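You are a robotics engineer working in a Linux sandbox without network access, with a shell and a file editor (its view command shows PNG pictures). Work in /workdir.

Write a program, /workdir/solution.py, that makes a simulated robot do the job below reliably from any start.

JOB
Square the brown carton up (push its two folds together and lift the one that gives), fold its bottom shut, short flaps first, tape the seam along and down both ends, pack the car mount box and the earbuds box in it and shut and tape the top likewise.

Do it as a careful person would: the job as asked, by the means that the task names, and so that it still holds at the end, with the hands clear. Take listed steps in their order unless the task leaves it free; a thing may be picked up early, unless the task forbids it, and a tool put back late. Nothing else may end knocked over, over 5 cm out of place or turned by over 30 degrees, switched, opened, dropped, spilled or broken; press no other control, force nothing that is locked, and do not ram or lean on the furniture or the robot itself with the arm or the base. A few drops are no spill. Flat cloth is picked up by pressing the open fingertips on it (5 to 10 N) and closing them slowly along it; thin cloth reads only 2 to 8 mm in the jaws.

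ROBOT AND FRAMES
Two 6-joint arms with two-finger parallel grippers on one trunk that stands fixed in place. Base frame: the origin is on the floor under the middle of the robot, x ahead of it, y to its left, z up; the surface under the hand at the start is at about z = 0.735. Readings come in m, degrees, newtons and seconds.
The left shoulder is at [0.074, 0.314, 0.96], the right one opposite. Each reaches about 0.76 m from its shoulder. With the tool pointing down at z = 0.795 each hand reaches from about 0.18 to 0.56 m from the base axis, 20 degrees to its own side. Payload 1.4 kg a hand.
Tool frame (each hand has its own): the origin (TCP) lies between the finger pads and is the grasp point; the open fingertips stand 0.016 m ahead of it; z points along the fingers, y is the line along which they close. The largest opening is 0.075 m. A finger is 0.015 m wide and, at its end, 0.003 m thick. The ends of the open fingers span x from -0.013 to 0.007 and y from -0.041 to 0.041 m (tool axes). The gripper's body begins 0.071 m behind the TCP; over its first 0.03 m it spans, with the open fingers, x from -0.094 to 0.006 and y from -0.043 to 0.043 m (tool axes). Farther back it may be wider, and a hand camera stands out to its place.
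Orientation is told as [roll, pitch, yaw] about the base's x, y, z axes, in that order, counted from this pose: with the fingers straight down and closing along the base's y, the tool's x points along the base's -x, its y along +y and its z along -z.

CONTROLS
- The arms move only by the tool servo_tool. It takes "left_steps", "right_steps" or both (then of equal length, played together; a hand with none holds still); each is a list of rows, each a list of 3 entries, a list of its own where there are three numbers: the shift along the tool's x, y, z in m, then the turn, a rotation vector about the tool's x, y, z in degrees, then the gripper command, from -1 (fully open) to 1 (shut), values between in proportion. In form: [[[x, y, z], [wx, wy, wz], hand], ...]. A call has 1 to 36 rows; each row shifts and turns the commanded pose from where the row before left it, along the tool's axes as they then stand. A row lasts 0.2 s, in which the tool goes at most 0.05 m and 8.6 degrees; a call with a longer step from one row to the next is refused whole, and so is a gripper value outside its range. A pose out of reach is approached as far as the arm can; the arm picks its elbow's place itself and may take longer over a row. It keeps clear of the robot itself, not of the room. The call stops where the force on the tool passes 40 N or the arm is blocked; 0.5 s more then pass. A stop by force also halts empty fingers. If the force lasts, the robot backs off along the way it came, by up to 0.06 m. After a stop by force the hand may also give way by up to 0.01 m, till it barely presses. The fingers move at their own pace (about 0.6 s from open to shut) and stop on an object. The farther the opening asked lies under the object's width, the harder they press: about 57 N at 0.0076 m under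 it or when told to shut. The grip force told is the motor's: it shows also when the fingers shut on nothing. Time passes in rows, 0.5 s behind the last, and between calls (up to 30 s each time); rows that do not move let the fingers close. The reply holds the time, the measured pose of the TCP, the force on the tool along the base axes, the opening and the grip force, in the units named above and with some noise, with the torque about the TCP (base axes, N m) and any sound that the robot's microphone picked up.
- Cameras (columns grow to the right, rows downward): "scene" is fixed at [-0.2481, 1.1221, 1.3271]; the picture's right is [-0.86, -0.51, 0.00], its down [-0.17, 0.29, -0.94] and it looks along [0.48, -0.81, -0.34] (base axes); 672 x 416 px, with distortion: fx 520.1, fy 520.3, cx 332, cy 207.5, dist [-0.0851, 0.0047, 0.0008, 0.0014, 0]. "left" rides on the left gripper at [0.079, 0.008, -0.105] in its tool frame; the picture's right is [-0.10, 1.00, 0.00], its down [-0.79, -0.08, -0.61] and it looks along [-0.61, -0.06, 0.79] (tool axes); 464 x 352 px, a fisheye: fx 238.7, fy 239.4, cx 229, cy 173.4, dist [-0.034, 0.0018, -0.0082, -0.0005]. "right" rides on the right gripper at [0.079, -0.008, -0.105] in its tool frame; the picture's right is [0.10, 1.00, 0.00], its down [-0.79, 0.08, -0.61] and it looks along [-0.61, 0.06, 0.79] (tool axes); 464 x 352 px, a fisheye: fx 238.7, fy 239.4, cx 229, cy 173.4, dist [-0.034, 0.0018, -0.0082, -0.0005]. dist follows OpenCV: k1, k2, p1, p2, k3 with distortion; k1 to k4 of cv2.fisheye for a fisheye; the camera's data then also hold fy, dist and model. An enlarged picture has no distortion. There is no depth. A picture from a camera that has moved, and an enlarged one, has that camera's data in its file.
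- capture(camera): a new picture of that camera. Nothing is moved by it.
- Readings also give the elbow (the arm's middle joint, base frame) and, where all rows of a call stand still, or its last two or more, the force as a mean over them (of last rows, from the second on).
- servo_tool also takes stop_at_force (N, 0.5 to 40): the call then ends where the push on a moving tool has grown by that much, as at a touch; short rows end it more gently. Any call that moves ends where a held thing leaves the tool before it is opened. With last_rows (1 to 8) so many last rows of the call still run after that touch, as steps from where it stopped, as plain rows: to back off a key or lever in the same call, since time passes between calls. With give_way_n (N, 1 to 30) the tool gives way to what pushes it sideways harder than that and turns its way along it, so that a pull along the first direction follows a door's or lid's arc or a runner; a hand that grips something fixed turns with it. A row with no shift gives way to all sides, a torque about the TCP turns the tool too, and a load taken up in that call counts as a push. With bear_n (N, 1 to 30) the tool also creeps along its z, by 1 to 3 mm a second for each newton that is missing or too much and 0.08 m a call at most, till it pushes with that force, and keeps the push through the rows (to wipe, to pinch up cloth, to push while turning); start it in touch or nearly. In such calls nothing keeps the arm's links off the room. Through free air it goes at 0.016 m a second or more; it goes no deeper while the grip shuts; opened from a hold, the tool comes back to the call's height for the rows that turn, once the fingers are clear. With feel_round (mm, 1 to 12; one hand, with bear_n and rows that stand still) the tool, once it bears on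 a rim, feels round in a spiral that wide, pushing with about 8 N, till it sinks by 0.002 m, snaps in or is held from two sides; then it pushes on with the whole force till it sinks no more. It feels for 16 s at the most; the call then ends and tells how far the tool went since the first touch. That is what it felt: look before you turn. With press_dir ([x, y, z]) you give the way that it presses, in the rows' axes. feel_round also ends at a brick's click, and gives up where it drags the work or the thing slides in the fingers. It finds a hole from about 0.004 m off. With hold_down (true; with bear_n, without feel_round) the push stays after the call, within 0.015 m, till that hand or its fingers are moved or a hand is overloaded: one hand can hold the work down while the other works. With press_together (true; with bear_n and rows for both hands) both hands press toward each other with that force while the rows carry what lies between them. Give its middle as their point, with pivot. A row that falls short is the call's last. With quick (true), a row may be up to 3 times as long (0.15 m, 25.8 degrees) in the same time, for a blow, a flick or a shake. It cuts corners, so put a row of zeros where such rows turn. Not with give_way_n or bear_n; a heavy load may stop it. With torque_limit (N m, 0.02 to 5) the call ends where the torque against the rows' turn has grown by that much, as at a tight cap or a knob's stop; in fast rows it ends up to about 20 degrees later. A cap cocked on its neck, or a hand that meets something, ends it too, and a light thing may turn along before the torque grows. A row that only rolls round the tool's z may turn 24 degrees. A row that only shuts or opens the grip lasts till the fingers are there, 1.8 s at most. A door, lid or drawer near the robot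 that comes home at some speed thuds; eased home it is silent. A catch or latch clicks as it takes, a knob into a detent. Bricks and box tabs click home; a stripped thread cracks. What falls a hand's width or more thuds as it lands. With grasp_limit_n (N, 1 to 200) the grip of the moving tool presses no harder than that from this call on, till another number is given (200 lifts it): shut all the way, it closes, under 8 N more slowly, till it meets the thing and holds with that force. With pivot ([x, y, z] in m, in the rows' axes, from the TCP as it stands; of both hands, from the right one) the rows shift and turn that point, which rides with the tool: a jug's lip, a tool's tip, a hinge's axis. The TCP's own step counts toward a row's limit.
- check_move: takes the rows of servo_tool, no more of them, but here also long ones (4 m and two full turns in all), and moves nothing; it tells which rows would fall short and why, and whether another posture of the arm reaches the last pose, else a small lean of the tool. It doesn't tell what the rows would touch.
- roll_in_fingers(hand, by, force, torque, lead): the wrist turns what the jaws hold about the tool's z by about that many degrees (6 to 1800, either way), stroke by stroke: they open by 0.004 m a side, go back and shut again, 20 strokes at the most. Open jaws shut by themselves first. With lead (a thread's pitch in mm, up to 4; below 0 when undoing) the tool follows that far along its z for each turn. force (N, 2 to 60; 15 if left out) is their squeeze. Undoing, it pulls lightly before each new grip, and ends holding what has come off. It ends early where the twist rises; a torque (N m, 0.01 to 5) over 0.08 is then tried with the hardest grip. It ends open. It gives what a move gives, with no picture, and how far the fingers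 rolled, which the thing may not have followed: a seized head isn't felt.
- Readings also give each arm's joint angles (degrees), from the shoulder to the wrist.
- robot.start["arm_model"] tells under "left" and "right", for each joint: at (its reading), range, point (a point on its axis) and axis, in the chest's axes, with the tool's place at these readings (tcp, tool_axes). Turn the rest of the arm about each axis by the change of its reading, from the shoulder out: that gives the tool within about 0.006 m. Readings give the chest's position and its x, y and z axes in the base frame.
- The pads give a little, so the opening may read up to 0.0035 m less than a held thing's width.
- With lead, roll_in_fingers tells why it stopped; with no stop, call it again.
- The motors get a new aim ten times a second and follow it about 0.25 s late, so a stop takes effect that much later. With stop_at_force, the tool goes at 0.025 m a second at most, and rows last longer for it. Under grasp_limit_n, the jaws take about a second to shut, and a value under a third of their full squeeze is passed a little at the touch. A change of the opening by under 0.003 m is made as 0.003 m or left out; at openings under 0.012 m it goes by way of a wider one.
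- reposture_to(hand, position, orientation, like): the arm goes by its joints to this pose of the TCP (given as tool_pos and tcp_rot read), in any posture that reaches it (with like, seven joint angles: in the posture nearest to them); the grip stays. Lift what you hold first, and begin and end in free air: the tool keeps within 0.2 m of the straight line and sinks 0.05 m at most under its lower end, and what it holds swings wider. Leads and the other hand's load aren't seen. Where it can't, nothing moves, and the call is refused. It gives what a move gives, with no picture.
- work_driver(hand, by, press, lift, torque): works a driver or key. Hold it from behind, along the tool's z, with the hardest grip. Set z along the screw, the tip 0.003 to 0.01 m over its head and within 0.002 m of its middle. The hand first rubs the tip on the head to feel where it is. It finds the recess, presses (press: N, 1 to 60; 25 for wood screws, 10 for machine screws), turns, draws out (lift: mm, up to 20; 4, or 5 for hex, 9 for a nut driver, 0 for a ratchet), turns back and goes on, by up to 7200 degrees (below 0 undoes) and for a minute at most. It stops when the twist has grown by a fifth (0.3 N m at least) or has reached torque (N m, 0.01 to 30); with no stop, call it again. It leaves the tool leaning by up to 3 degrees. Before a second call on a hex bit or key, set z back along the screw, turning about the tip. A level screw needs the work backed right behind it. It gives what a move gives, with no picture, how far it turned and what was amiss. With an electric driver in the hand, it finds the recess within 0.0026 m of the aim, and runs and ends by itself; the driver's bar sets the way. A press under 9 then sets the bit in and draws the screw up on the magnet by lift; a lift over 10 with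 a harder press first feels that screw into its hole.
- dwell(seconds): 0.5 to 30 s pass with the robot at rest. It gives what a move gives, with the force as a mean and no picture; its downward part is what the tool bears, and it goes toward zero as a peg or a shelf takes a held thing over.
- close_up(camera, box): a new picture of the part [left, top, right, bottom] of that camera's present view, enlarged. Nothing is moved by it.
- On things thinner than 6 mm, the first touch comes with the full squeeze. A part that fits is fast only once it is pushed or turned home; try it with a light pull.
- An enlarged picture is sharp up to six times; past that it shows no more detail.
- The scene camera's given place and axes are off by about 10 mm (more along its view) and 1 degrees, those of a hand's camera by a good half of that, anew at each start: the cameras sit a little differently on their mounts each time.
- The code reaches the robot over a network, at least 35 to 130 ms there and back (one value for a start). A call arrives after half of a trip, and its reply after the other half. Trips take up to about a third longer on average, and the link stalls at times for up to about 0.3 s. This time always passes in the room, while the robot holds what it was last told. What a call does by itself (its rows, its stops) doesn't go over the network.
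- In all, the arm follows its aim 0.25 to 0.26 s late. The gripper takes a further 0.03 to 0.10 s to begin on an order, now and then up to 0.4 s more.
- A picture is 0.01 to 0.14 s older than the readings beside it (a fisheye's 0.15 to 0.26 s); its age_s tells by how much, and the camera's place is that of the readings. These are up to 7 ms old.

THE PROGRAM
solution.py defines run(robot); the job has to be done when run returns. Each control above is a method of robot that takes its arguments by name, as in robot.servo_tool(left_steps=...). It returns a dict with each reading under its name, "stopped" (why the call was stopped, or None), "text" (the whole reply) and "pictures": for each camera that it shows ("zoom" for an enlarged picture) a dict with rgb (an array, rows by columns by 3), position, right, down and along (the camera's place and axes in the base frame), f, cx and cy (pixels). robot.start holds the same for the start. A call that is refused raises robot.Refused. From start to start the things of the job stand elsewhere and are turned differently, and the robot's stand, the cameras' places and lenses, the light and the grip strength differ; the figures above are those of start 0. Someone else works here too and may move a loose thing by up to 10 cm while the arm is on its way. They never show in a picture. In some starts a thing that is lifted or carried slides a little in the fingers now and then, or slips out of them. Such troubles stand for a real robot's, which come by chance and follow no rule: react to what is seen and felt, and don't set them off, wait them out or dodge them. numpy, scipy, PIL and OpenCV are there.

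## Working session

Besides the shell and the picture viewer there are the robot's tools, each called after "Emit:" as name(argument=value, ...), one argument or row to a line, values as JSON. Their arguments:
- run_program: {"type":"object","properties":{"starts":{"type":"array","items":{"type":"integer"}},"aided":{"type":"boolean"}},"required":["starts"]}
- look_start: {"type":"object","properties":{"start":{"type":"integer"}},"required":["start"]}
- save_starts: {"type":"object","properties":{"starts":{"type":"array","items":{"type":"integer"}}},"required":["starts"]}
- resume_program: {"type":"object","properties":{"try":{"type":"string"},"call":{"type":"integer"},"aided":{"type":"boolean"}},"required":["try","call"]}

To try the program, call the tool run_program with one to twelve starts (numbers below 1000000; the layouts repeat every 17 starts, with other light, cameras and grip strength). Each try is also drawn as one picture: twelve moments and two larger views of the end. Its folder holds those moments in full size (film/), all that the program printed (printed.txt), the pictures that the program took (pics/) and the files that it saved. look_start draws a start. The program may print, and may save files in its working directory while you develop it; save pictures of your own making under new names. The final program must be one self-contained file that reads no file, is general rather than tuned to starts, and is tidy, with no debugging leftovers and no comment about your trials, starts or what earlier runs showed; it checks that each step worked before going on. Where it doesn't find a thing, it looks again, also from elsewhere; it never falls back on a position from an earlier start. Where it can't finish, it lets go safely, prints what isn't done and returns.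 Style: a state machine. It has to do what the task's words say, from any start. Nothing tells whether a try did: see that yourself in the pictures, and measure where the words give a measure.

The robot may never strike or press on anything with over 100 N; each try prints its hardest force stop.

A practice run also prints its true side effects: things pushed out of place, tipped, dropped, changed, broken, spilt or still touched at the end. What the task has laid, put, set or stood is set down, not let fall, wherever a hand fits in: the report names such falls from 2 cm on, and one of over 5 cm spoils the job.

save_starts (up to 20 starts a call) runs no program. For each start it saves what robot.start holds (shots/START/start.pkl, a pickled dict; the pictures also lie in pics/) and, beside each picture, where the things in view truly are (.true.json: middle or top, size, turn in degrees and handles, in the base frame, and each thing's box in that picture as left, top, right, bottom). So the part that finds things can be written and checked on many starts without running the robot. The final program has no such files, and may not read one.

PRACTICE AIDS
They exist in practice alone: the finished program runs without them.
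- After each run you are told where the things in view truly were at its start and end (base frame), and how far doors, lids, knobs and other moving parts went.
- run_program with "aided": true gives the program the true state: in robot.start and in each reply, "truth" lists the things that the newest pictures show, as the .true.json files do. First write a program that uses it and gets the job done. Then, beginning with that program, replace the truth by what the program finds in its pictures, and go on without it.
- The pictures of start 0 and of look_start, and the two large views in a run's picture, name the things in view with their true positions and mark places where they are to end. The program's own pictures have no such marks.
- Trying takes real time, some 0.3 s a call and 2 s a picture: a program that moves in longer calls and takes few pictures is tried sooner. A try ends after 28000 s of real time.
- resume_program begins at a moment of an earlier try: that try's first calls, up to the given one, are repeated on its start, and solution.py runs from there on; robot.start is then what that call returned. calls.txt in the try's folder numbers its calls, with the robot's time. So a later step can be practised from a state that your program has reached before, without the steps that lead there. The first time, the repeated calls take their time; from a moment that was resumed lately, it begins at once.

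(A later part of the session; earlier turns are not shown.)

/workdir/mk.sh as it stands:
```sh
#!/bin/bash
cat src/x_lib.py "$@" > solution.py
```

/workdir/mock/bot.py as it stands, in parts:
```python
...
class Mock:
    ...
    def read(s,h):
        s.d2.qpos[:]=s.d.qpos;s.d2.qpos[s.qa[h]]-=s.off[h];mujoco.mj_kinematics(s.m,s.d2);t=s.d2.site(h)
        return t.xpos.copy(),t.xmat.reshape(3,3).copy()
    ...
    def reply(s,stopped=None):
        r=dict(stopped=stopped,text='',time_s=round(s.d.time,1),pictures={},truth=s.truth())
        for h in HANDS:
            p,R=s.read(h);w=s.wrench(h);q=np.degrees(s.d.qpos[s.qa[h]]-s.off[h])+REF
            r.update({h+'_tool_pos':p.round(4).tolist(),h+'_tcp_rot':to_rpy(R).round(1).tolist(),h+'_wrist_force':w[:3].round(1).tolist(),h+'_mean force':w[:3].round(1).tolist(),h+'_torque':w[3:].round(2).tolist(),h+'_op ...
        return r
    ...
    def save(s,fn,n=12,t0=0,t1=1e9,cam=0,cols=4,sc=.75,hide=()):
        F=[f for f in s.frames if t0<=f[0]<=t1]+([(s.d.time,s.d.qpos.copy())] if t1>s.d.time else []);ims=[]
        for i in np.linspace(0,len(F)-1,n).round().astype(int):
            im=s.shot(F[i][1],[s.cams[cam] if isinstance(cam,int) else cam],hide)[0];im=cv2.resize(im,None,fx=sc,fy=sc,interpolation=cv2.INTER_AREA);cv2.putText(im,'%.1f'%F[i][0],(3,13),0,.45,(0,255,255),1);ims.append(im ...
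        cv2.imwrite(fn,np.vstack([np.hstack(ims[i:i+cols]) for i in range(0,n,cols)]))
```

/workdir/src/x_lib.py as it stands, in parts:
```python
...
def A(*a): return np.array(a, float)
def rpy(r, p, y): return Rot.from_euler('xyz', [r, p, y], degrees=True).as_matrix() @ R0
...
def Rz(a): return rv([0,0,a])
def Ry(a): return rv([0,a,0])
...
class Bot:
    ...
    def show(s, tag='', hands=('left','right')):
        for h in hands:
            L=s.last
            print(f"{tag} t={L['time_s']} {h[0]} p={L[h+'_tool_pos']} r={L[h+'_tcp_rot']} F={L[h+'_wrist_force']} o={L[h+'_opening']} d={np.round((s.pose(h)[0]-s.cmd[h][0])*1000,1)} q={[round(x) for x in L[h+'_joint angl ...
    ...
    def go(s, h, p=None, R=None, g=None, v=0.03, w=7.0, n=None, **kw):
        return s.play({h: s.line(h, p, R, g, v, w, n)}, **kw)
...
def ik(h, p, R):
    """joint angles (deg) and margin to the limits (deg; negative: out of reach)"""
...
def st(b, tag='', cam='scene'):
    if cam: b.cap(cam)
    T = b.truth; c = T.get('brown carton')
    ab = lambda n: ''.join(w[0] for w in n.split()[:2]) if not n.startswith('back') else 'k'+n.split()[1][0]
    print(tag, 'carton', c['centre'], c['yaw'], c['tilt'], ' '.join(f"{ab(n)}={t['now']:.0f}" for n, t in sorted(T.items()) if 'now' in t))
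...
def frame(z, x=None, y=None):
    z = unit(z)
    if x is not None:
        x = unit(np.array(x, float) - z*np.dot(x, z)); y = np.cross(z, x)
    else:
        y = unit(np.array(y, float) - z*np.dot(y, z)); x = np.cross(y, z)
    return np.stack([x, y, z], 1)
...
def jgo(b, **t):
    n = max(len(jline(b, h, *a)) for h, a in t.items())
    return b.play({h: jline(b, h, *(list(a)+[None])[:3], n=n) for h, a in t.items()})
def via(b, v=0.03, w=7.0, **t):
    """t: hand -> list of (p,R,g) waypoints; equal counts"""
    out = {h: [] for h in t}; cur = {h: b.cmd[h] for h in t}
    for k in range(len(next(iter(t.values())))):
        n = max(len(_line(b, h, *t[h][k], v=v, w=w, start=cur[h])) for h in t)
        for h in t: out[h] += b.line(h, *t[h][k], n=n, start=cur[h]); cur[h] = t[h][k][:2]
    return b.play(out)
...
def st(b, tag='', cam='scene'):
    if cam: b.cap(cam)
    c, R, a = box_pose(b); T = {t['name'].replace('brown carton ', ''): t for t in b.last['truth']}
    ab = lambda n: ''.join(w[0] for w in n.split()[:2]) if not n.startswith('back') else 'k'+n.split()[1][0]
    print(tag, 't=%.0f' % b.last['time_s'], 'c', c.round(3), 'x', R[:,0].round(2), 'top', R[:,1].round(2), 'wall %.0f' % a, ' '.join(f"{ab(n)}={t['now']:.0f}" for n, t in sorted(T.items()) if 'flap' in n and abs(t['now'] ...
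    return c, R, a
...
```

View /workdir/v/a.png

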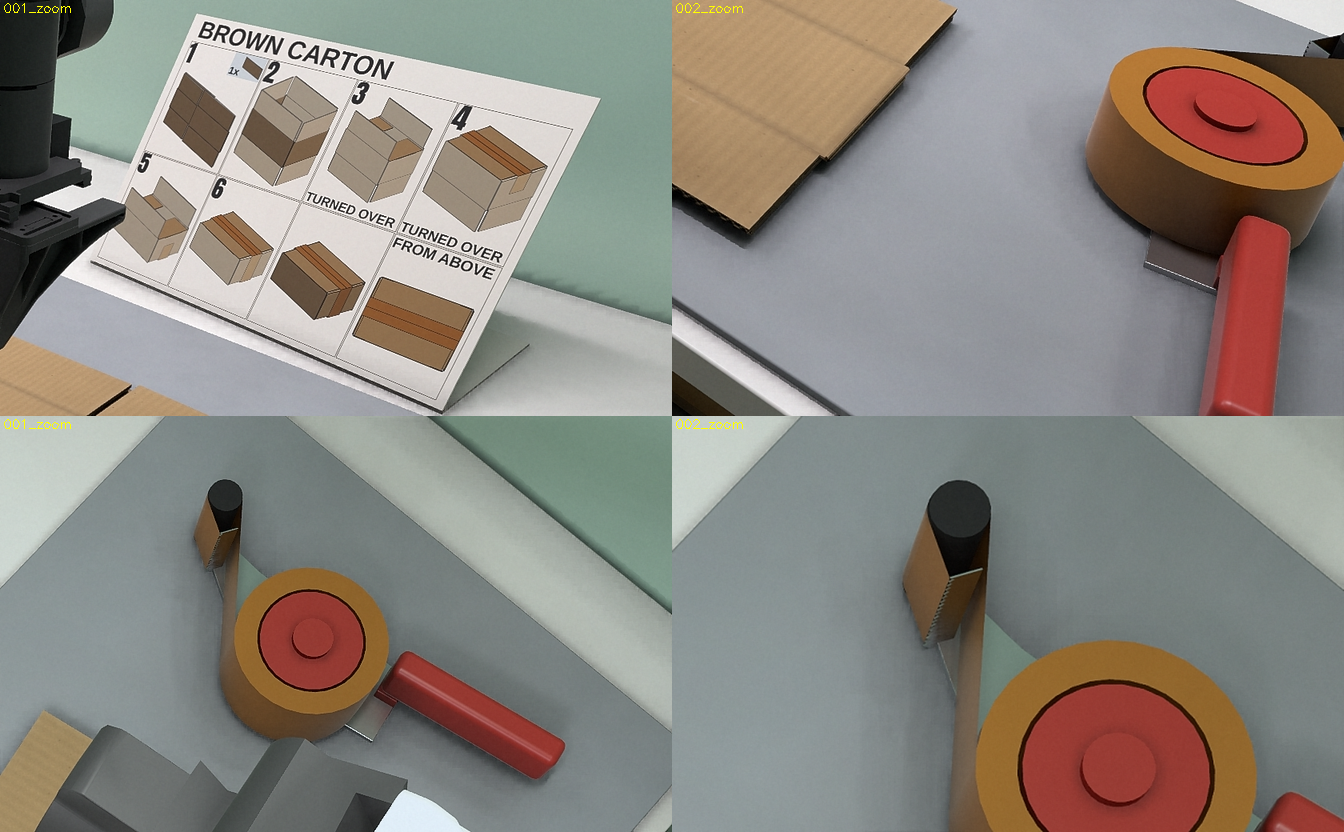

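```bash
cd /workdir; cat >> src/x_lib.py <<'E'
BODY=np.array([(x,y,z) for x in(-.094,.006) for y in(-.043,.043) for z in(-.071,-.09)]+[(-.044+.031*np.cos(a),.031*np.sin(a),z) for a in np.arange(8)*np.pi/4 for z in(-.1,-.2)]+[(.087+x,y,-.116+z) for x in(-.016,.016) for y in(-.022,.022) for z in(-.016,.016)]+[(-.088,y,-.06) for y in (-.068,.068)])
def margin(h,p,R):
    q,mm=ik(h,p,R);B=p+BODY@R.T
    return min(mm,np.hypot(np.maximum(B[:,0]-.15,0),np.maximum(B[:,2]-.87,0)).min()*1000-10,(B[:,2].min()-.745)*1000)
def flap_pinch(c,th,phi,be,sg,yaw=0,w=0,r=.048):
    M=Rz(yaw)@Ry(th); s=np.radians(phi); f=M@A(-np.cos(s),0,-np.sin(s)); m=M@A(-np.sin(s),0,np.cos(s)); b=np.radians(be)
    return c+M@A(-.051,w,.0765)+f*r, frame(-f*np.cos(b)+M[:,1]*np.sin(b),y=m*sg)
def tipped(x,y,th): return A(x,y,.741+.127*np.sin(np.radians(th))+.078*np.cos(np.radians(th)))
E
cat > src/s4.py <<'E'
exec(open('src/x_lib.py').read())
for y in (0.0,-0.1):
 for sg in (1,-1):
  for be in (0,15,30,45):
    o=[]
    for th,x,phis in ((0,.44,(0,-15,-30,-45)),(30,.44,(0,-15)),(60,.42,(0,10)),(90,.42,(0,10,20)),(90,.39,(0,10,20))):
        o.append(' '.join('%3d'%margin('right',*flap_pinch(tipped(x,y,th),th,ph,be,sg)) for ph in phis))
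    print(y,sg,'%2d'%be,' | '.join(o))
E
python3 src/s4.py
```

```text
0.0 1  0 -15   0 -13 -17 |  -6 -11 |  -9  -8 | -35  -4  -5 | -16  -6  -7
0.0 1 15 -22  11   0  -6 |   4  -1 |  -2   0 |   0   0   0 |   0  -1  -2
0.0 1 30 -25   9   7   0 |   9   3 |   2   4 |   2   2   2 |   1   0   1
0.0 1 45 -23   2  10   4 |  12   6 |   3   6 |   1   2   3 |   0   0   2
0.0 -1  0 -10  22  34  49 |  38  45 |  19  36 | -73 -42 -12 | -55 -25  13
0.0 -1 15 -10  35  44  56 |  52  63 |  38  54 | -46 -14  29 | -27  14  33
0.0 -1 30 -15  21  32  43 |  44  60 |  53  60 | -18  28  46 |  13  33  49
0.0 -1 45 -22   9  23  34 |  37  51 |  60  57 |  24  45  58 |  34  50  59
-0.1 1  0 -40   6   0  -3 |   5   1 |   3   3 |  -6   6   6 |   2   5   4
-0.1 1 15 -49   0  10   6 |  13   9 |  10  10 |   8  12  11 |  11  10  10
-0.1 1 30 -48  -2   8  13 |  18  15 |  14  15 |  16  15  15 |  15  14  14
-0.1 1 45 -38  -3  11  17 |  21  18 |  18  18 |  18  18  18 |  17  17  17
-0.1 -1  0 -18  24  35  48 |  44  56 |  32  47 | -30   5  26 | -16  12  28
-0.1 -1 15 -29  13  23  37 |  37  54 |  43  56 | -13  19  37 |   5  24  40
-0.1 -1 30 -41   4  13  28 |  29  46 |  52  51 |   9  30  47 |  17  34  49
-0.1 -1 45 -49  -3   8  21 |  25  40 |  49  47 |  21  39  48 |  27  43  49
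```

```bash
cd /workdir; cat > src/e11.py <<'E'
def run(robot):
    b = Bot(robot); c,R,a=st(b,'s0'); yaw=np.degrees(np.arctan2(R[1,1],R[0,1]))
    p,Rr=flap_pinch(c,0,-22,30,-1,yaw)
    jgo(b,right=(p-Rr[:,2]*.07+A(0,0,-.02),Rr,-1),left=(A(.35,.35,.98),rpy(-20,-20,0),-1))
    via(b,v=.015,right=[(p+A(0,0,-.012),Rr,-1),(p,Rr,-1)]); b.show('at',['right']); st(b,'at')
    b.go('right',g=1,n=5); b.show('shut',['right']); st(b,'shut')
    for th,foot,ph in ((20,.52,-15),(40,.43,-5),(50,.36,0),(70,.35,5),(90,.35,10)):
        t=np.radians(th); cc=tipped(foot-.127*np.cos(t)+.0765*np.sin(t),-.02,th)
        via(b,v=.015,w=4,right=[(*flap_pinch(cc,th,ph,35,-1),1)]); b.show('th%d'%th,['right']); st(b,'th%d'%th)
    b.go('right',g=-.2,n=3); st(b,'open')
    p,Rr=b.cmd['right']; b.go('right',p+A(0,0,.06)); st(b,'clear')
E
./mk.sh src/e11.py
```

```text
(no output)
```

Emit:
resume_program(
  try="012_start0",
  call=34,
  aided=true,
)

```text
start 0: the program ran to its end; ended at 69 s after 20 calls; force stops 0; side effects: none; picture: runs/020_start0/film.png
truly, at the start (base frame, m): brown carton middle [0.435, -0.01, 0.743], turned -90.0 degrees; car mount box middle [0.335, 0.272, 0.765], turned -138.0 degrees; brown carton inside top [0.39, -0.01, 0.819], turned -90.0 degrees; earbuds box middle [0.555, 0.281, 0.757], turned 176.0 degrees; red tape gun middle [0.479, -0.436, 0.77], turned 10.0 degrees; brown carton right bottom flap middle [0.35, -0.196, 0.745], turned to -0.0 degrees (shut 90.0, open 0.0); brown carton back bottom flap middle [0.346, -0.16, 0.752], turned to 0.0 degrees (shut 90.0, open 0.0); short pink lead middle [0.519, 0.688, 0.737]; brown carton back wall middle [0.435, -0.16, 0.752], turned to 178.0 degrees (shut 90.0, open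 0.0); short blue lead middle [0.519, 0.773, 0.737]; narrow pink plug middle [0.602, 0.669, 0.739], turned -90.0 degrees; brown carton back top flap middle [0.524, -0.16, 0.752], turned to 0.0 degrees (shut 90.0, open 0.0); wide pink plug middle [0.601, 0.709, 0.739], turned -90.0 degrees; short white lead middle [0.519, 0.858, 0.737]; narrow blue plug middle [0.602, 0.754, 0.739], turned -90.0 degrees; wide blue plug middle [0.601, 0.794, 0.739], turned -90.0 degrees
truly, at the end (base frame, m): brown carton middle [0.408, 0.055, 0.743], turned -111.0 degrees; car mount box middle [0.335, 0.273, 0.765], turned -138.0 degrees; brown carton inside top [0.366, 0.071, 0.819], turned -111.0 degrees; earbuds box middle [0.555, 0.281, 0.757], turned 176.0 degrees; brown carton back top flap middle [0.492, 0.025, 0.896], turned to 0.0 degrees (shut 90.0, open 0.0); brown carton back wall middle [0.408, 0.057, 0.896], turned to 89.3 degrees (shut 90.0, open 0.0); brown carton left bottom flap middle [0.368, 0.19, 0.82], turned to -0.0 degrees (shut 90.0, open 0.0); brown carton right top flap middle [0.448, -0.079, 0.82], turned to -0.0 degrees (shut 90.0, open 0.0); brown carton back bottom flap middle [0.325, 0.088, 0.896], turned to 0.0 degrees (shut 90.0, open 0.0); brown carton right wall middle [0.369, -0.049, 0.82], turned to 90.7 degrees (shut 90.0, open 0.0); brown carton left top flap middle [0.527, 0.13, 0.82], turned to -0.0 degrees (shut 90.0, open 0.0); brown carton left wall middle [0.448, 0.16, 0.82], turned to 90.7 degrees (shut 90.0, open 0.0); brown carton front top flap middle [0.491, 0.023, 0.743], turned to 0.1 degrees (shut 90.0, open 0.0); brown carton right bottom flap middle [0.289, -0.018, 0.819], turned to 1.5 degrees (shut 90.0, open 0.0); packing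 board middle [0.485, -0.085, 0.738], turned -90.0 degrees; brown carton front bottom flap middle [0.325, 0.086, 0.743], turned to 0.7 degrees (shut 90.0, open 0.0)
truly, parts that move: brown carton right bottom flap turns from 90 (shut) to 0 (open) degrees: -0 at the start, -0 to 1.6 on the way, 1.5 at the end; brown carton back bottom flap turns from 90 (shut) to 0 (open) degrees: 0 at the start, 0 to 0 on the way, 0 at the end; brown carton back wall turns from 90 (shut) to 0 (open) degrees: 178 at the start, 71.5 to 178 on the way, 89.3 at the end; brown carton back top flap turns from 90 (shut) to 0 (open) degrees: 0 at the start, 0 to 0 on the way, 0 at the end; brown carton left wall turns from 90 (shut) to 0 (open) degrees: 84.1 at the start, 84.1 to 108.5 on the way, 90.7 at the end; brown carton left top flap turns from 90 (shut) to 0 (open) degrees: -0 at the start, -0 to -0 on the way, -0 at the end; brown carton left bottom flap turns from 90 (shut) to 0 (open) degrees: -0 at the start, -0 to -0 on the way, -0 at the end; brown carton right wall turns from 90 (shut) to 0 (open) degrees: 84.1 at the start, 84.1 to 108.5 on the way, 90.7 at the end
s0 t=47 c [0.42  0.01  0.819] x [-0.01 -1.    0.  ] top [ 1.   -0.01  0.  ] wall 84 
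at t=54.5 r p=[0.3204, 0.0031, 0.9071] r=[-69.6, -10.8, 117.2] F=[-1.3, -0.6, -2.1] o=0.0751 d=[-4.  -7.6 -6.6] q=[68, 13, 0, 148, -47, 124, -64] 
at t=54 c [0.416 0.077 0.816] x [-0.35 -0.94  0.  ] top [ 0.94 -0.35 -0.  ] wall 108 rb=2
shut t=56.6 r p=[0.321, 0.0045, 0.9103] r=[-69.8, -10.8, 117.3] F=[-0.8, 0.9, -1.7] o=0.0 d=[-3.4 -6.2 -3.4] q=[68, 13, 0, 148, -47, 124, -64] 
shut t=57 c [0.408 0.056 0.82 ] x [-0.35 -0.94  0.  ] top [ 0.94 -0.35  0.  ] wall 91 rb=2
th20 t=58.6 r p=[0.3633, -0.0208, 0.9691] r=[-59.6, -19.0, 119.7] F=[-1.2, 0.9, -2.6] o=0.0 d=[-2.4 -0.8 -5.5] q=[52, -6, 0, 139, -14, 100, -63] 
th20 t=59 c [0.408 0.056 0.82 ] x [-0.35 -0.94  0.  ] top [ 0.94 -0.35  0.  ] wall 91 rb=2
th40 t=60.0 r p=[0.3563, -0.0211, 1.002] r=[-49.8, -23.3, 116.5] F=[-1.2, 0.3, -2.6] o=0.0 d=[-1.7 -1.1 -5.7] q=[50, -8, 0, 126, 9, 94, -57] 
th40 t=60 c [0.408 0.056 0.82 ] x [-0.35 -0.94  0.  ] top [ 0.94 -0.35  0.  ] wall 91 rb=2
th50 t=61.3 r p=[0.3312, -0.0238, 1.0078] r=[-44.9, -25.8, 113.7] F=[0.2, -0.4, -2.8] o=0.0 d=[-0.7 -3.8 -5.6] q=[52, -11, 0, 124, 17, 94, -52] 
th50 t=61 c [0.408 0.056 0.82 ] x [-0.35 -0.94  0.  ] top [ 0.94 -0.35  0.  ] wall 91 rb=2
th70 t=63.2 r p=[0.4105, -0.0215, 1.0039] r=[-29.9, -31.7, 106.3] F=[-3.3, -2.0, -2.4] o=0.0 d=[-2.1 -1.5 -0.7] q=[38, 8, 0, 99, 32, 76, -55] 
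th70 t=63 c [0.408 0.056 0.82 ] x [-0.35 -0.94  0.  ] top [ 0.94 -0.35  0.  ] wall 91 rb=2
th90 t=65.5 r p=[0.4933, -0.0216, 0.9695] r=[-12.2, -34.4, 96.8] F=[-6.6, -3.1, -2.8] o=0.0 d=[-1.4 -1.6  3.2] q=[28, 36, 0, 62, 55, 64, -58] 
th90 t=66 c [0.408 0.056 0.82 ] x [-0.35 -0.94  0.  ] top [ 0.94 -0.35  0.  ] wall 91 rb=2
open t=67 c [0.408 0.056 0.82 ] x [-0.35 -0.94  0.  ] top [ 0.94 -0.35  0.  ] wall 91 rb=2
clear t=68 c [0.408 0.056 0.82 ] x [-0.35 -0.94  0.  ] top [ 0.94 -0.35  0.  ] wall 91 rb=2
```

View /workdir/runs/020_start0/film.png

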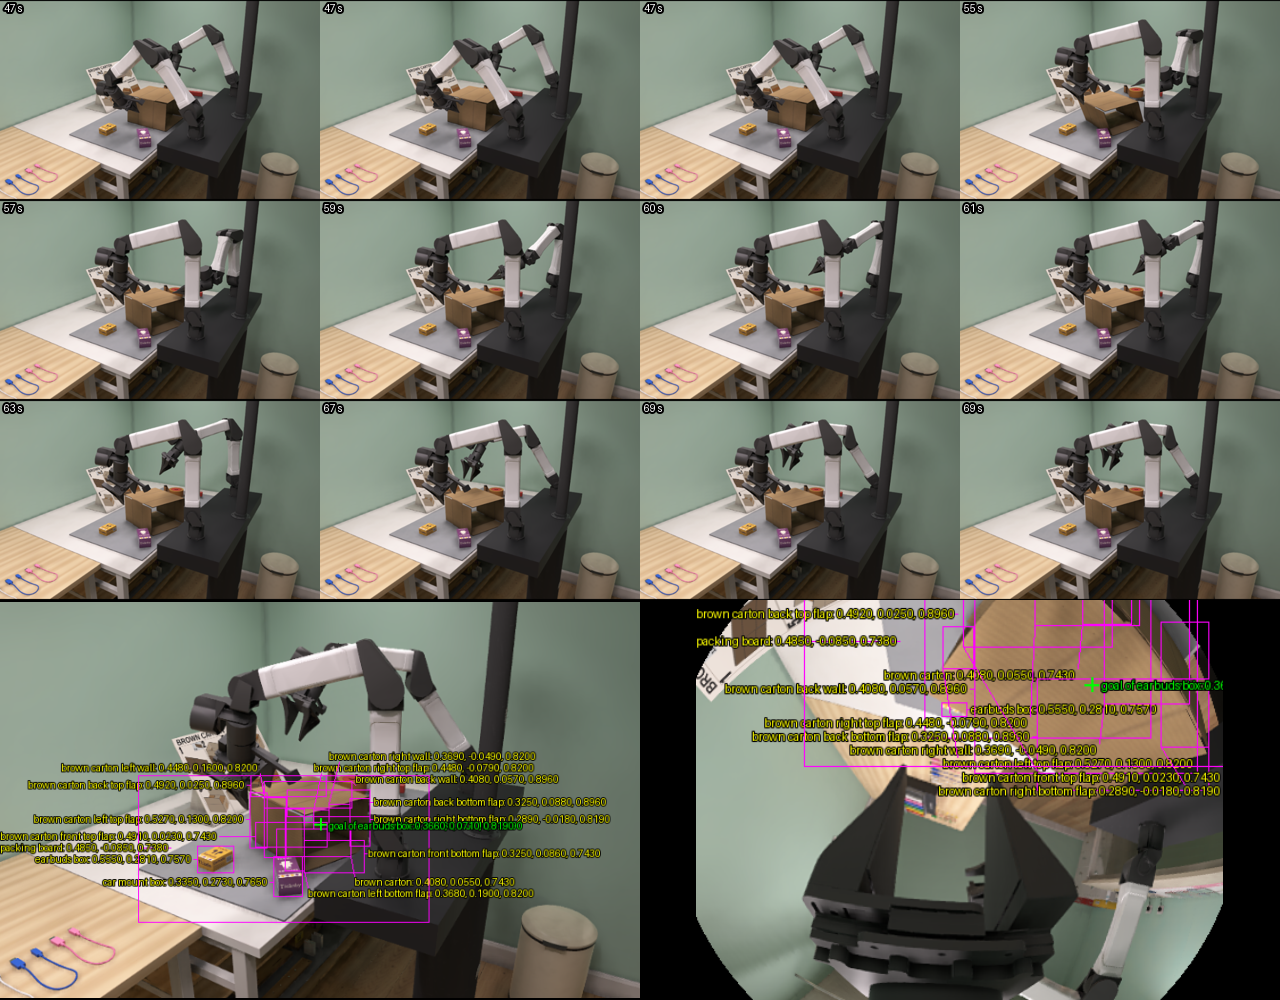

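```bash
cd /workdir; cat mock/run.py; wc mock/*; sed -n 1,200p mock/*.py | head -220
```

```text
import sys,time;sys.path.insert(0,'/workdir/mock')
from bot import *
g={};exec(open('/workdir/solution.py').read(),g)
r=Mock(int(sys.argv[1]) if len(sys.argv)>1 else 0,film=.5);t=time.time()
try: g['run'](r)
finally:
    print('sim',r.d.time,'real',time.time()-t,r.hits);r.save('/workdir/v/m.png',cam=int(sys.argv[2]) if len(sys.argv)>2 else 0)
  124   485  8833 mock/bot.py
  115   785  9980 mock/model.py
    7    20   345 mock/run.py
  246  1290 19158 total
import sys,json,pickle,copy,os
sys.path.insert(0,os.path.dirname(__file__))
from model import *
_g={};exec(open('/workdir/src/x_lib.py').read(),_g)
ik,rpy,to_rpy,rv,to_rv,QLO,QHI=[_g[k] for k in 'ik rpy to_rpy rv to_rv QLO QHI'.split()]
REF=np.array([0,0,90,90,90,0.]);KP=np.array([80,80,80,11,11,11.]);HANDS=('left','right')
BOARD={0:(.485,-.085),7:(.535,-.092)}
def layout(n):
    n%=17;T={}
    for c in ('scene','left','right'):
        for t in json.load(open(f'/workdir/shots/{n}/pics/000_{c}.true.json'))['things']: T[t['name']]=t
    f=lambda k:(*T[k]['centre'][:2],T[k]['yaw'])
    b=T['packing board']['centre'][:2] if 'packing board' in T else BOARD[n]
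    lay={'board':b,'carton':f('brown carton'),'gun':(b[0]-.097,b[1]-.385,10.),'car mount box':f('car mount box'),'earbuds box':f('earbuds box')}
    S=pickle.load(open(f'/workdir/shots/{n}/start.pkl','rb'));lay['q']={h:np.delete(S[h+'_joint angles'],2) for h in HANDS}
    return lay
FLAPS=[f'{w} {e} flap' for w in('front','rightw','back','leftw') for e in('bottom','top')]
class Refused(Exception): pass
class Mock:
    Refused=Refused
    def __init__(s,n=0,lay=None,err=0,seed=0,film=2.0):
        lay={**layout(n),**(lay or {})};s.lay=lay;s.rng=np.random.default_rng(seed)
        s.m=m=mujoco.MjModel.from_xml_string(xml(lay));s.d=d=mujoco.MjData(m);s.H=hulls(m)
        s.qa={h:np.array([m.joint(f'{h}{i}').qposadr[0] for i in range(6)]) for h in HANDS}
        s.va={h:np.array([m.joint(f'{h}{i}').dofadr[0] for i in range(6)]) for h in HANDS}
        s.off={h:np.radians(s.rng.normal(size=6)*[.3,.4,.4,1.5,1.5,2])*err for h in HANDS}
        s.cmd={};s.grip={h:-1. for h in HANDS};s.glim={h:57. for h in HANDS};s.aim={};s.qt={}
        for h in HANDS:
            s.qt[h]=np.radians(lay['q'][h]-REF);s.aim[h]=s.qt[h].copy();d.qpos[s.qa[h]]=s.qt[h]+s.off[h]
            d.joint(h+'a').qpos=d.joint(h+'b').qpos=.0375;m.jnt_stiffness[[m.joint(f'{h}{i}').id for i in range(6)]]=KP;m.qpos_spring[s.qa[h]]=d.qpos[s.qa[h]]
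        d.joint('right wall').qpos=d.joint('left wall').qpos=np.radians(2);d.joint('back wall').qpos=np.radians(178)
        s.d2=mujoco.MjData(m);s.frames=[];s.film=film;s.nextf=0;s.hits={};s.calls=0;s.pics=0;s.hook=None
        s.cams=[view((.15,.62,1.3),(.42,-.05,.84)),view((1.0,-.45,1.35),(.40,-.05,.84))]
        s.aff=0;s.hinges();mujoco.mj_forward(m,d)
        for h in HANDS: s.cmd[h]=s.read(h)
        s.run(.3);s.start=s.reply()
    def hinges(s):
        m=s.m;j=m.joint('right wall');m.jnt_stiffness[j.id]=.04;m.dof_frictionloss[j.dofadr]=.07
        m.dof_solimp[j.dofadr]=[.99,.999,.001,.5,2];m.dof_solref[j.dofadr]=[.004,1]
        for f in FLAPS:
            j=m.joint(f);m.jnt_stiffness[j.id]=.02;m.dof_frictionloss[j.dofadr]=.02;m.dof_solimp[j.dofadr]=[.99,.999,.001,.5,2];m.dof_solref[j.dofadr]=[.004,1]
    def creases(s):
        a=15 if s.d.joint('right wall').qpos[0]>.5 else 7
        if a!=s.aff:
            s.aff=a
            for g in range(s.m.ngeom):
                if s.m.geom_contype[g]==8: s.m.geom_conaffinity[g]=a
    def read(s,h):
        s.d2.qpos[:]=s.d.qpos;s.d2.qpos[s.qa[h]]-=s.off[h];mujoco.mj_kinematics(s.m,s.d2);t=s.d2.site(h)
        return t.xpos.copy(),t.xmat.reshape(3,3).copy()
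    def true(s,h): t=s.d.site(h);return t.xpos.copy(),t.xmat.reshape(3,3).copy()
    def body(s,n): t=s.d.body(n);return t.xpos.copy(),t.xmat.reshape(3,3).copy()
    def wrench(s,h):
        J=np.zeros((6,s.m.nv));mujoco.mj_jacSite(s.m,s.d,J[:3],J[3:],s.m.site(h).id);J=J[:,s.va[h]]
        tau=KP*(s.m.qpos_spring[s.qa[h]]-s.d.qpos[s.qa[h]])-s.m.dof_damping[s.va[h]]*s.d.qvel[s.va[h]]
        return -np.linalg.solve(J@J.T+1e-4*np.eye(6),J@tau)
    def run(s,T):
        m,d=s.m,s.d
        for _ in range(int(round(T/.01))):
            for h in HANDS:
                s.aim[h]+=(s.qt[h]-s.aim[h])*.07;m.qpos_spring[s.qa[h]]=s.aim[h]+s.off[h]
                o=d.joint(h+'a').qpos[0]*2;want=.075*(1-s.grip[h])/2-(.008 if s.grip[h]>.995 else 0)
                f=np.clip((want-o)*7500,-s.glim[h],57);f=np.clip(f,-s.glim[h],15)
                if abs(d.joint(h+'a').qvel[0])>.062: f=np.clip(f,-7,7)
                d.joint(h+'a').qfrc_applied=d.joint(h+'b').qfrc_applied=f
            s.creases();mujoco.mj_step(m,d,5)
            if s.hook: s.hook(s)
            if s.film and d.time>=s.nextf: s.nextf=d.time+s.film;s.frames.append((d.time,d.qpos.copy()))
        f=np.zeros(6)
        for i in range(d.ncon):
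            a,b=[m.geom(g).name for g in d.contact.geom[i]];ra,rb=[x.startswith(('left_','right_')) for x in(a,b)]
            fa,fb=[x.endswith(('_fa','_fb')) for x in(a,b)]
            if (ra and not fa) or (rb and not fb) or (ra and rb) or ((ra or rb) and ({a,b}&{'stand','leaflet'})) or 'leaflet' in(a,b) and 'table' not in (a,b):
                mujoco.mj_contactForce(m,d,i,f)
                if f[0]>.05:
                    k=tuple(sorted((a,b)));o=s.hits.get(k,(round(d.time,1),0,0));s.hits[k]=(o[0],round(d.time,1),round(float(max(o[2],f[0])),1))
    def truth(s):
        d=s.d;p,R=s.body('carton');out=[dict(name='brown carton',centre=p.round(3).tolist(),yaw=round(np.degrees(np.arctan2(R[1,0],R[0,0]))),tilt=round(np.degrees(np.arccos(np.clip(R[2,2],-1,1)))))]
        for f in FLAPS+['right wall']: out.append(dict(name='brown carton '+f.replace('w ',' '),now=float(np.degrees(d.joint(f).qpos[0]))))
        return out
    def reply(s,stopped=None):
        r=dict(stopped=stopped,text='',time_s=round(s.d.time,1),pictures={},truth=s.truth())
        for h in HANDS:
            p,R=s.read(h);w=s.wrench(h);q=np.degrees(s.d.qpos[s.qa[h]]-s.off[h])+REF
            r.update({h+'_tool_pos':p.round(4).tolist(),h+'_tcp_rot':to_rpy(R).round(1).tolist(),h+'_wrist_force':w[:3].round(1).tolist(),h+'_mean force':w[:3].round(1).tolist(),h+'_torque':w[3:].round(2).tolist(),h+'_opening':round(max(0,s.d.joint(h+'a').qpos[0]*2),4),h+'_finger_force':abs(s.d.joint(h+'a').qfrc_applied[0]),h+'_joint angles':np.insert(q,2,0).round(1).tolist()})
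        return r
    def servo_tool(s,left_steps=None,right_steps=None,stop_at_force=None,grasp_limit_n=None,**kw):
        rows={h:r for h,r in zip(HANDS,(left_steps,right_steps)) if r};n=len(next(iter(rows.values())));s.calls+=1
        if not 1<=n<=36 or any(len(r)!=n for r in rows.values()): raise Refused('rows')
        for h,r in rows.items():
            if grasp_limit_n: s.glim[h]=min(57,grasp_limit_n)
            for a,w,g in r:
                if np.linalg.norm(a)>.0501 or np.linalg.norm(w)>8.61 or abs(g)>1: raise Refused('step %s %s %s'%(a,w,g))
        s.run(.1);f0={h:s.wrench(h)[:3] for h in rows};stop=None
        for i in range(n):
            k=4 if not stop_at_force else max(4,int(np.ceil(max(np.linalg.norm(r[i][0]) for r in rows.values())/.025/.05)))
            if all(not np.any(r[i][0]) and not np.any(r[i][1]) for r in rows.values()) and any(abs(r[i][2]-s.grip[h])>.01 for h,r in rows.items()): k=16
            b={h:s.cmd[h] for h in rows}
            for j in range(1,k+1):
                for h,r in rows.items():
                    p,R=b[h];s.cmd[h]=(p+R@np.array(r[i][0])*j/k,R@rv(np.array(r[i][1])*j/k));s.grip[h]=r[i][2]
                    q,mg=ik(h,*s.cmd[h])
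                    if (mg<0 or abs(np.radians(q-REF)-s.qt[h]).max()>.3) and j==k: print('MOCK: reach t=%.1f'%s.d.time,h,q.round(),round(mg,1))
                    s.qt[h]=np.radians(np.clip(q,QLO,QHI)-REF)
                s.run(.05)
                for h in rows:
                    f=s.wrench(h)[:3];dr=b[h][1]@np.array(rows[h][i][0]);nd=np.linalg.norm(dr)
                    if np.linalg.norm(f)>40: stop='the force on the tool passed its limit'
                    elif stop_at_force and nd>0 and -(f-f0[h])@dr/nd>stop_at_force: stop='touch'
                if stop: break
            if stop: break
        if stop:
            for h in rows: s.cmd[h]=s.read(h);s.qt[h]=s.d.qpos[s.qa[h]]-s.off[h]
        s.run(.55);return s.reply(stop)
    def dwell(s,seconds): s.run(min(seconds,2));return s.reply()
    def capture(s,camera): s.run(.15);s.pics+=1;r=s.reply();r['pictures'][camera]=None;return r
    def shot(s,qpos=None,cams=None,hide=()):
        s.d2.qpos[:]=s.d.qpos if qpos is None else qpos;mujoco.mj_kinematics(s.m,s.d2)
        return [render(s.m,s.d2,s.H,c,hide) for c in cams or s.cams]
    def save(s,fn,n=12,t0=0,t1=1e9,cam=0,cols=4,sc=.75,hide=()):
        F=[f for f in s.frames if t0<=f[0]<=t1]+([(s.d.time,s.d.qpos.copy())] if t1>s.d.time else []);ims=[]
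        for i in np.linspace(0,len(F)-1,n).round().astype(int):
            im=s.shot(F[i][1],[s.cams[cam] if isinstance(cam,int) else cam],hide)[0];im=cv2.resize(im,None,fx=sc,fy=sc,interpolation=cv2.INTER_AREA);cv2.putText(im,'%.1f'%F[i][0],(3,13),0,.45,(0,255,255),1);ims.append(im)
        cv2.imwrite(fn,np.vstack([np.hstack(ims[i:i+cols]) for i in range(0,n,cols)]))
"""Offline stand-in for the work cell, built from measurements of the pictures and readings."""
import numpy as np, mujoco
from scipy.spatial.transform import Rotation as Rot
from scipy.spatial import ConvexHull
import cv2
def s(v): return ' '.join('%.5f'%x for x in np.ravel(v))
def quat(R): return s(Rot.from_matrix(R).as_quat()[[3,0,1,2]])
def Rz(a): return Rot.from_euler('z',a,degrees=True).as_matrix()
FING=[(-.008,0,.016),(.006,0,.016),(-.008,.003,.016),(.006,.003,.016),(-.013,0,.011),(-.088,0,-.057),(.006,0,-.066),(-.088,0,-.066),(.006,.03,-.066),(.006,.03,-.058),(-.088,.028,-.066),(-.088,.028,-.058)]
def arm(h):
    sg=1 if h=='right' else -1; c='contype="%d" conaffinity="%d"'%((2,5) if sg>0 else (4,3))
    k='rgba=".2 .2 .22 1" '+c; w='rgba=".9 .9 .9 1" '+c
    J=lambda i,ax,fr,d: f'<joint name="{h}{i}" axis="{s(ax)}" frictionloss="{fr}" damping="{d}" armature="{0.03 if i<3 else 0.004}" solimpfriction=".99 .999 .001" solreffriction=".004 1"/>'
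    return f'''<body pos="0.06 {-0.3*sg} 0.96" gravcomp="1">{J(0,(0,0,sg),.8,5)}<geom type="cylinder" size=".035 .035" pos="0 0 0" {k} mass=".3"/>
<body pos=".02 0 0" gravcomp="1">{J(1,(0,1,0),1.,5)}<geom name="{h}_upper" type="capsule" fromto="0 0 .03 0 0 .264" size=".036" {w} mass="1.2"/>
<body pos="0 0 .264" gravcomp="1">{J(2,(0,1,0),1.,5)}<geom name="{h}_fore" type="capsule" fromto=".03 0 .06 .245 0 .06" size=".031" {w} mass=".9"/>
<body pos=".245 0 .06" gravcomp="1">{J(3,(0,1,0),.12,1.2)}<geom name="{h}_w4" type="cylinder" fromto=".04 0 -.074 .098 0 -.074" size=".031" {k} mass=".35"/><geom name="{h}_w4b" type="box" pos=".05 0 -.03" size=".025 .028 .025" {k} mass=".05"/>
<body pos="0 0 -.074" gravcomp="1">{J(4,(-sg,0,0),.1,1.0)}<geom name="{h}_w5" type="cylinder" fromto="0 0 .03 0 0 -.035" size=".031" {k} mass=".35"/>
<body gravcomp="1">{J(5,(0,0,-sg),.06,.6)}<body name="{h}" pos="-.044 0 -.1663" quat="0 0 1 0" gravcomp="1"><site name="{h}"/>
<geom name="{h}_motor" type="cylinder" fromto="-.044 0 -.131 -.044 0 -.085" size=".031" {k} mass=".35"/>
<geom name="{h}_body" type="box" pos="-.044 0 -.079" size=".048 .043 .008" {k} mass=".1"/>
<geom name="{h}_stalk" type="capsule" fromto="-.015 0 -.118 .08 0 -.118" size=".006" {k} mass=".01"/>
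<geom name="{h}_cam" type="box" pos=".087 {-.008*sg} -.116" size=".013 .013 .013" euler="0 -37 0" {k} mass=".03"/>
<body gravcomp="1"><joint name="{h}a" type="slide" axis="0 1 0" range="0 .0375" damping="120" armature=".5"/><geom name="{h}_fa" type="mesh" mesh="fa" {k} mass=".05" friction="1 .004 .0001" condim="4"/></body>
<body gravcomp="1"><joint name="{h}b" type="slide" axis="0 -1 0" range="0 .0375" damping="120" armature=".5"/><geom name="{h}_fb" type="mesh" mesh="fb" {k} mass=".05" friction="1 .004 .0001" condim="4"/></body>
</body></body></body></body></body></body></body>'''
L,W,H,FL,T=.22,.15,.101,.076,.0036
def carton(pos,yaw,P):
    col='rgba=".75 .56 .33 1" friction=".5 .002 .0001" contype="8" conaffinity="15"'
    def panel(name,ln,long):
        hh=H/2 if long else H/2-.004; m=.55
        o=f'<geom name="{name}" type="box" pos="{ln/2} 0 0" size="{ln/2-.002} {hh} {T/2}" mass="{ln*H*m}" {col}/>'
        for e,sg in (('bottom',-1),('top',1)):
            fl=FL if long else FL-.003
            o+=f'<body name="{name} {e} flap" pos="{ln/2} {sg*hh} 0"><joint name="{name} {e} flap" axis="{sg} 0 0" range="-150 150" damping=".002" armature="2e-5"/><geom name="{name} {e} flap" type="box" pos="0 {sg*fl/2} 0" size="{ln/2-(.001 if long else .005)} {fl/2-.0005} {T/2}" mass="{ln*FL*m}" {col}/></body>'
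        return o
    j=lambda n,r:f'<joint name="{n}" axis="0 -1 0" range="{r}" damping=".003" armature="1e-4"/>'
    return f'''<body name="carton" pos="{s(pos)}" quat="{quat(Rz(yaw))}"><freejoint name="carton"/><body pos="{-L/2} 0 0" name="front">{panel('front',L,1)}
<body name="right" pos="{L} 0 0">{j('right wall','2 178')}{panel('rightw',W,0)}<body name="back" pos="{W} 0 0">{j('back wall','0 180')}{panel('back',L,1)}
<body name="leftw" pos="{L} 0 0">{j('left wall','0 180')}{panel('leftw',W,0)}</body></body></body></body></body>'''.replace('name="right" pos','name="rightw" pos')
def gun(pos,yaw):
    c='contype="1" conaffinity="7"'
    return f'''<body name="gun" pos="{s(pos)}" quat="{quat(Rz(yaw))}"><freejoint name="gun"/>
<geom name="handle" type="box" size=".0635 .0125 .015" rgba=".8 .1 .1 1" mass=".06" {c} friction=".8 .004 .0001"/>
<geom name="roll" type="cylinder" pos=".1205 .024 0" size=".0525 .024" rgba=".8 .5 .1 1" mass=".16" {c} friction=".5"/>
<geom name="roller" type="cylinder" pos=".2235 -.034 0" size=".012 .026" rgba=".1 .1 .1 1" mass=".02" {c} friction=".1" priority="1"/>
<geom name="blade" type="box" pos=".208 -.014 0" euler="0 0 47" size=".0063 .0006 .025" rgba=".9 .9 .9 1" mass=".005" {c}/>
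<geom name="plate" type="mesh" mesh="plate" rgba=".6 .6 .6 1" mass=".08" {c} friction=".5"/></body>'''
def xml(lay,P=None):
    bx,by=lay['board']
    def box(n,sz,col,m):
        x,y,a=lay[n]; return f'<body name="{n}" pos="{x} {y} {.741+sz[2]/2}" quat="{quat(Rz(a))}"><freejoint name="{n}"/><geom name="{n}" type="box" size="{s(np.array(sz)/2)}" rgba="{col}" mass="{m}" contype="1" conaffinity="7" friction=".6"/></body>'
    pl=[(x,y,z) for x,y in ((.048,-.02),(.048,.037),(.15,.04),(.208,-.0135),(.228,-.03),(.222,-.04)) for z in (-.029,-.027)]
    ex=''.join(f'<exclude body1="{a}" body2="{b}"/>' for a,b in (('front','leftw'),('front','back'),('rightw','leftw')))
    walls=['front','rightw','back','leftw']
    for w in walls:
        for w2 in walls:
            for e in ('bottom','top'):
                if w!=w2: ex+=f'<exclude body1="{w}" body2="{w2} {e} flap"/>'
    return f'''<mujoco><compiler angle="degree"/><option timestep=".002" integrator="implicitfast" cone="elliptic" impratio="10" noslip_iterations="2"><flag multiccd="enable"/></option>
<default><geom solref=".005 1" solimp=".95 .99 .001"/></default>
<asset><mesh name="fa" vertex="{s(FING)}"/><mesh name="fb" vertex="{s(np.array(FING)*[1,-1,1])}"/><mesh name="plate" vertex="{s(pl)}"/></asset>
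<worldbody><geom name="table" type="box" pos="{bx+.15} {by} .715" size=".41 .58 .02" rgba=".95 .95 .92 1" contype="1" conaffinity="7" friction=".5"/>
<geom name="board" type="box" pos="{bx} {by} .736" size=".23 .49 .005" rgba=".55 .58 .62 1" contype="1" conaffinity="7" friction=".5"/>
<geom name="stand" type="box" pos="0 0 .835" size=".148 .43 .035" rgba=".15 .15 .17 1" contype="1" conaffinity="7"/>
<geom name="leaflet" type="box" pos="{bx+.35} {by-.04} .868" euler="0 30 0" size=".002 .2 .145" rgba="1 1 1 1" contype="1" conaffinity="7"/>
{arm('left')}{arm('right')}{carton((*lay['carton'][:2],.743),lay['carton'][2],P)}{gun((*lay['gun'][:2],.77),lay['gun'][2])}
{box('car mount box',(.055,.105,.048),'.5 .2 .6 1',.15)}{box('earbuds box',(.054,.075,.032),'.95 .7 .1 1',.06)}</worldbody>
<contact>{ex}</contact>
<equality><joint joint1="back wall" joint2="right wall" polycoef="3.14159 -1 0 0 0" solref=".004 1" solimp=".99 .999 .001"/><joint joint1="left wall" joint2="right wall" solref=".004 1" solimp=".99 .999 .001"/>
<joint joint1="lefta" joint2="leftb" solref=".004 1" solimp=".99 .999 .001"/><joint joint1="righta" joint2="rightb" solref=".004 1" solimp=".99 .999 .001"/></equality></mujoco>'''
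def hulls(m):
    out=[]
        t,z=m.geom_type[g],m.geom_size[g]; a=np.arange(10)*np.pi/5; ring=np.c_[np.cos(a),np.sin(a),0*a]*z[0]
        if t==6: v=np.array([(x,y,w) for x in(-1,1) for y in(-1,1) for w in(-1,1)])*z
```

```bash
cd /workdir; python3 - <<'E'
s=open('src/e11.py').read()
s=s.replace("""    jgo(b,right=(p-Rr[:,2]*.07+A(0,0,-.02),Rr,-1),left=(A(.35,.35,.98),rpy(-20,-20,0),-1))
""","""    jgo(b,right=(A(.36,-.22,.99),rpy(0,-30,0),-1),left=(A(.35,.40,.98),rpy(0,-10,0),-1))
    jgo(b,right=(p-Rr[:,2]*.06+A(0,0,.05),Rr,-1))
    via(b,right=[(p-Rr[:,2]*.06+A(0,0,-.02),Rr,-1)]); b.show('pre',['right'])
""")
s=s.replace("b.show('th%d'%th,['right']); st(b,'th%d'%th)","st(b,'th%d'%th)").replace("b.show('at',['right']); st(b,'at')","st(b,'at')")
open('src/e11.py','w').write(s)
E
./mk.sh src/e11.py
cat > mock/run2.py <<'E'
import sys,time;sys.path.insert(0,'/workdir/mock')
from bot import *
g={};exec(open('/workdir/solution.py').read(),g)
r=Mock(0,film=.5);t=time.time();d=r.d
for n in('right wall','left wall','back wall'): d.joint(n).qpos=np.pi/2
if sys.argv[1]=='lying': d.joint('carton').qpos[:2]=(.42,.01)
if sys.argv[1]=='up':
    R=g['Ry'](90)@g['Rz'](-90);d.joint('carton').qpos=[.43-.075,-.02,.868,*Rot.from_matrix(R).as_quat()[[3,0,1,2]]]
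r.run(.3);r.start=r.reply()
try: g['run'](r)
finally:
    print('sim',r.d.time,'real',time.time()-t,r.hits);r.save('/workdir/v/m.png',cam=int(sys.argv[2]) if len(sys.argv)>2 else 0)
E
python3 mock/run2.py lying
```

```text
s0 t=1 c [0.42  0.01  0.818] x [ 0. -1. -0.] top [1. 0. 0.] wall 90 
pre t=8.3 r p=[0.2793, -0.0179, 0.917] r=[-71.1, -11.7, 118.0] F=[2.7, -0.0, 7.1] o=0.075 d=[3.  2.1 5.3] q=[75, 5, 0, 156, -47, 130, -61] 
at t=10 c [0.42  0.01  0.818] x [ 0. -1. -0.] top [1. 0. 0.] wall 90 
shut t=12.4 r p=[0.3233, 0.0096, 0.9134] r=[-71.0, -10.4, 118.1] F=[-2.0, -0.3, 0.3] o=0.0028 d=[-1.2 -0.4  1.1] q=[68, 14, 0, 148, -49, 124, -66] 
shut t=12 c [0.423 0.027 0.818] x [ 0.01 -1.    0.  ] top [ 1.    0.01 -0.03] wall 79 kb=-20 kt=2 fb=-3 ft=2
th20 t=14 c [0.423 0.018 0.849] x [ 0.08 -1.   -0.02] top [ 0.94  0.09 -0.34] wall 66 kb=-16 kt=2 fb=-11 ft=2 lt=-1
th40 t=16 c [0.382 0.02  0.874] x [ 0.08 -1.   -0.04] top [ 0.78  0.08 -0.62] wall 64 kb=-8 kt=2 fb=-10 ft=2 lt=-2 rt=-1
th50 t=17 c [0.352 0.024 0.883] x [ 0.05 -1.   -0.04] top [ 0.72  0.07 -0.69] wall 56 kb=-8 kt=2 fb=-8 ft=-4 lb=3 lt=-2 rb=-3 rt=-2
th70 t=19 c [0.408 0.035 0.885] x [ 0.05 -1.   -0.08] top [ 0.64  0.09 -0.76] wall 55 kb=-15 kt=3 fb=-9 ft=-1 lb=2 lt=-2 rb=-1 rt=-3
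th90 t=21 c [0.442 0.041 0.876] x [ 0.03 -1.   -0.09] top [ 0.07  0.09 -0.99] wall 52 kb=6 ft=4 lb=1 lt=-6 rb=-8 rt=-2
open t=23 c [0.45  0.052 0.867] x [-0.02 -1.   -0.  ] top [ 0. -0. -1.] wall 52 kb=9 kt=1 ft=5 lb=1 lt=-6 rb=-9 rt=-2
clear t=25 c [0.45  0.052 0.867] x [-0.02 -1.   -0.  ] top [ 0. -0. -1.] wall 52 kb=9 kt=1 ft=5 lb=1 lt=-6 rb=-9 rt=-2
sim 24.69999999999719 real 1.4021406173706055 {}
```

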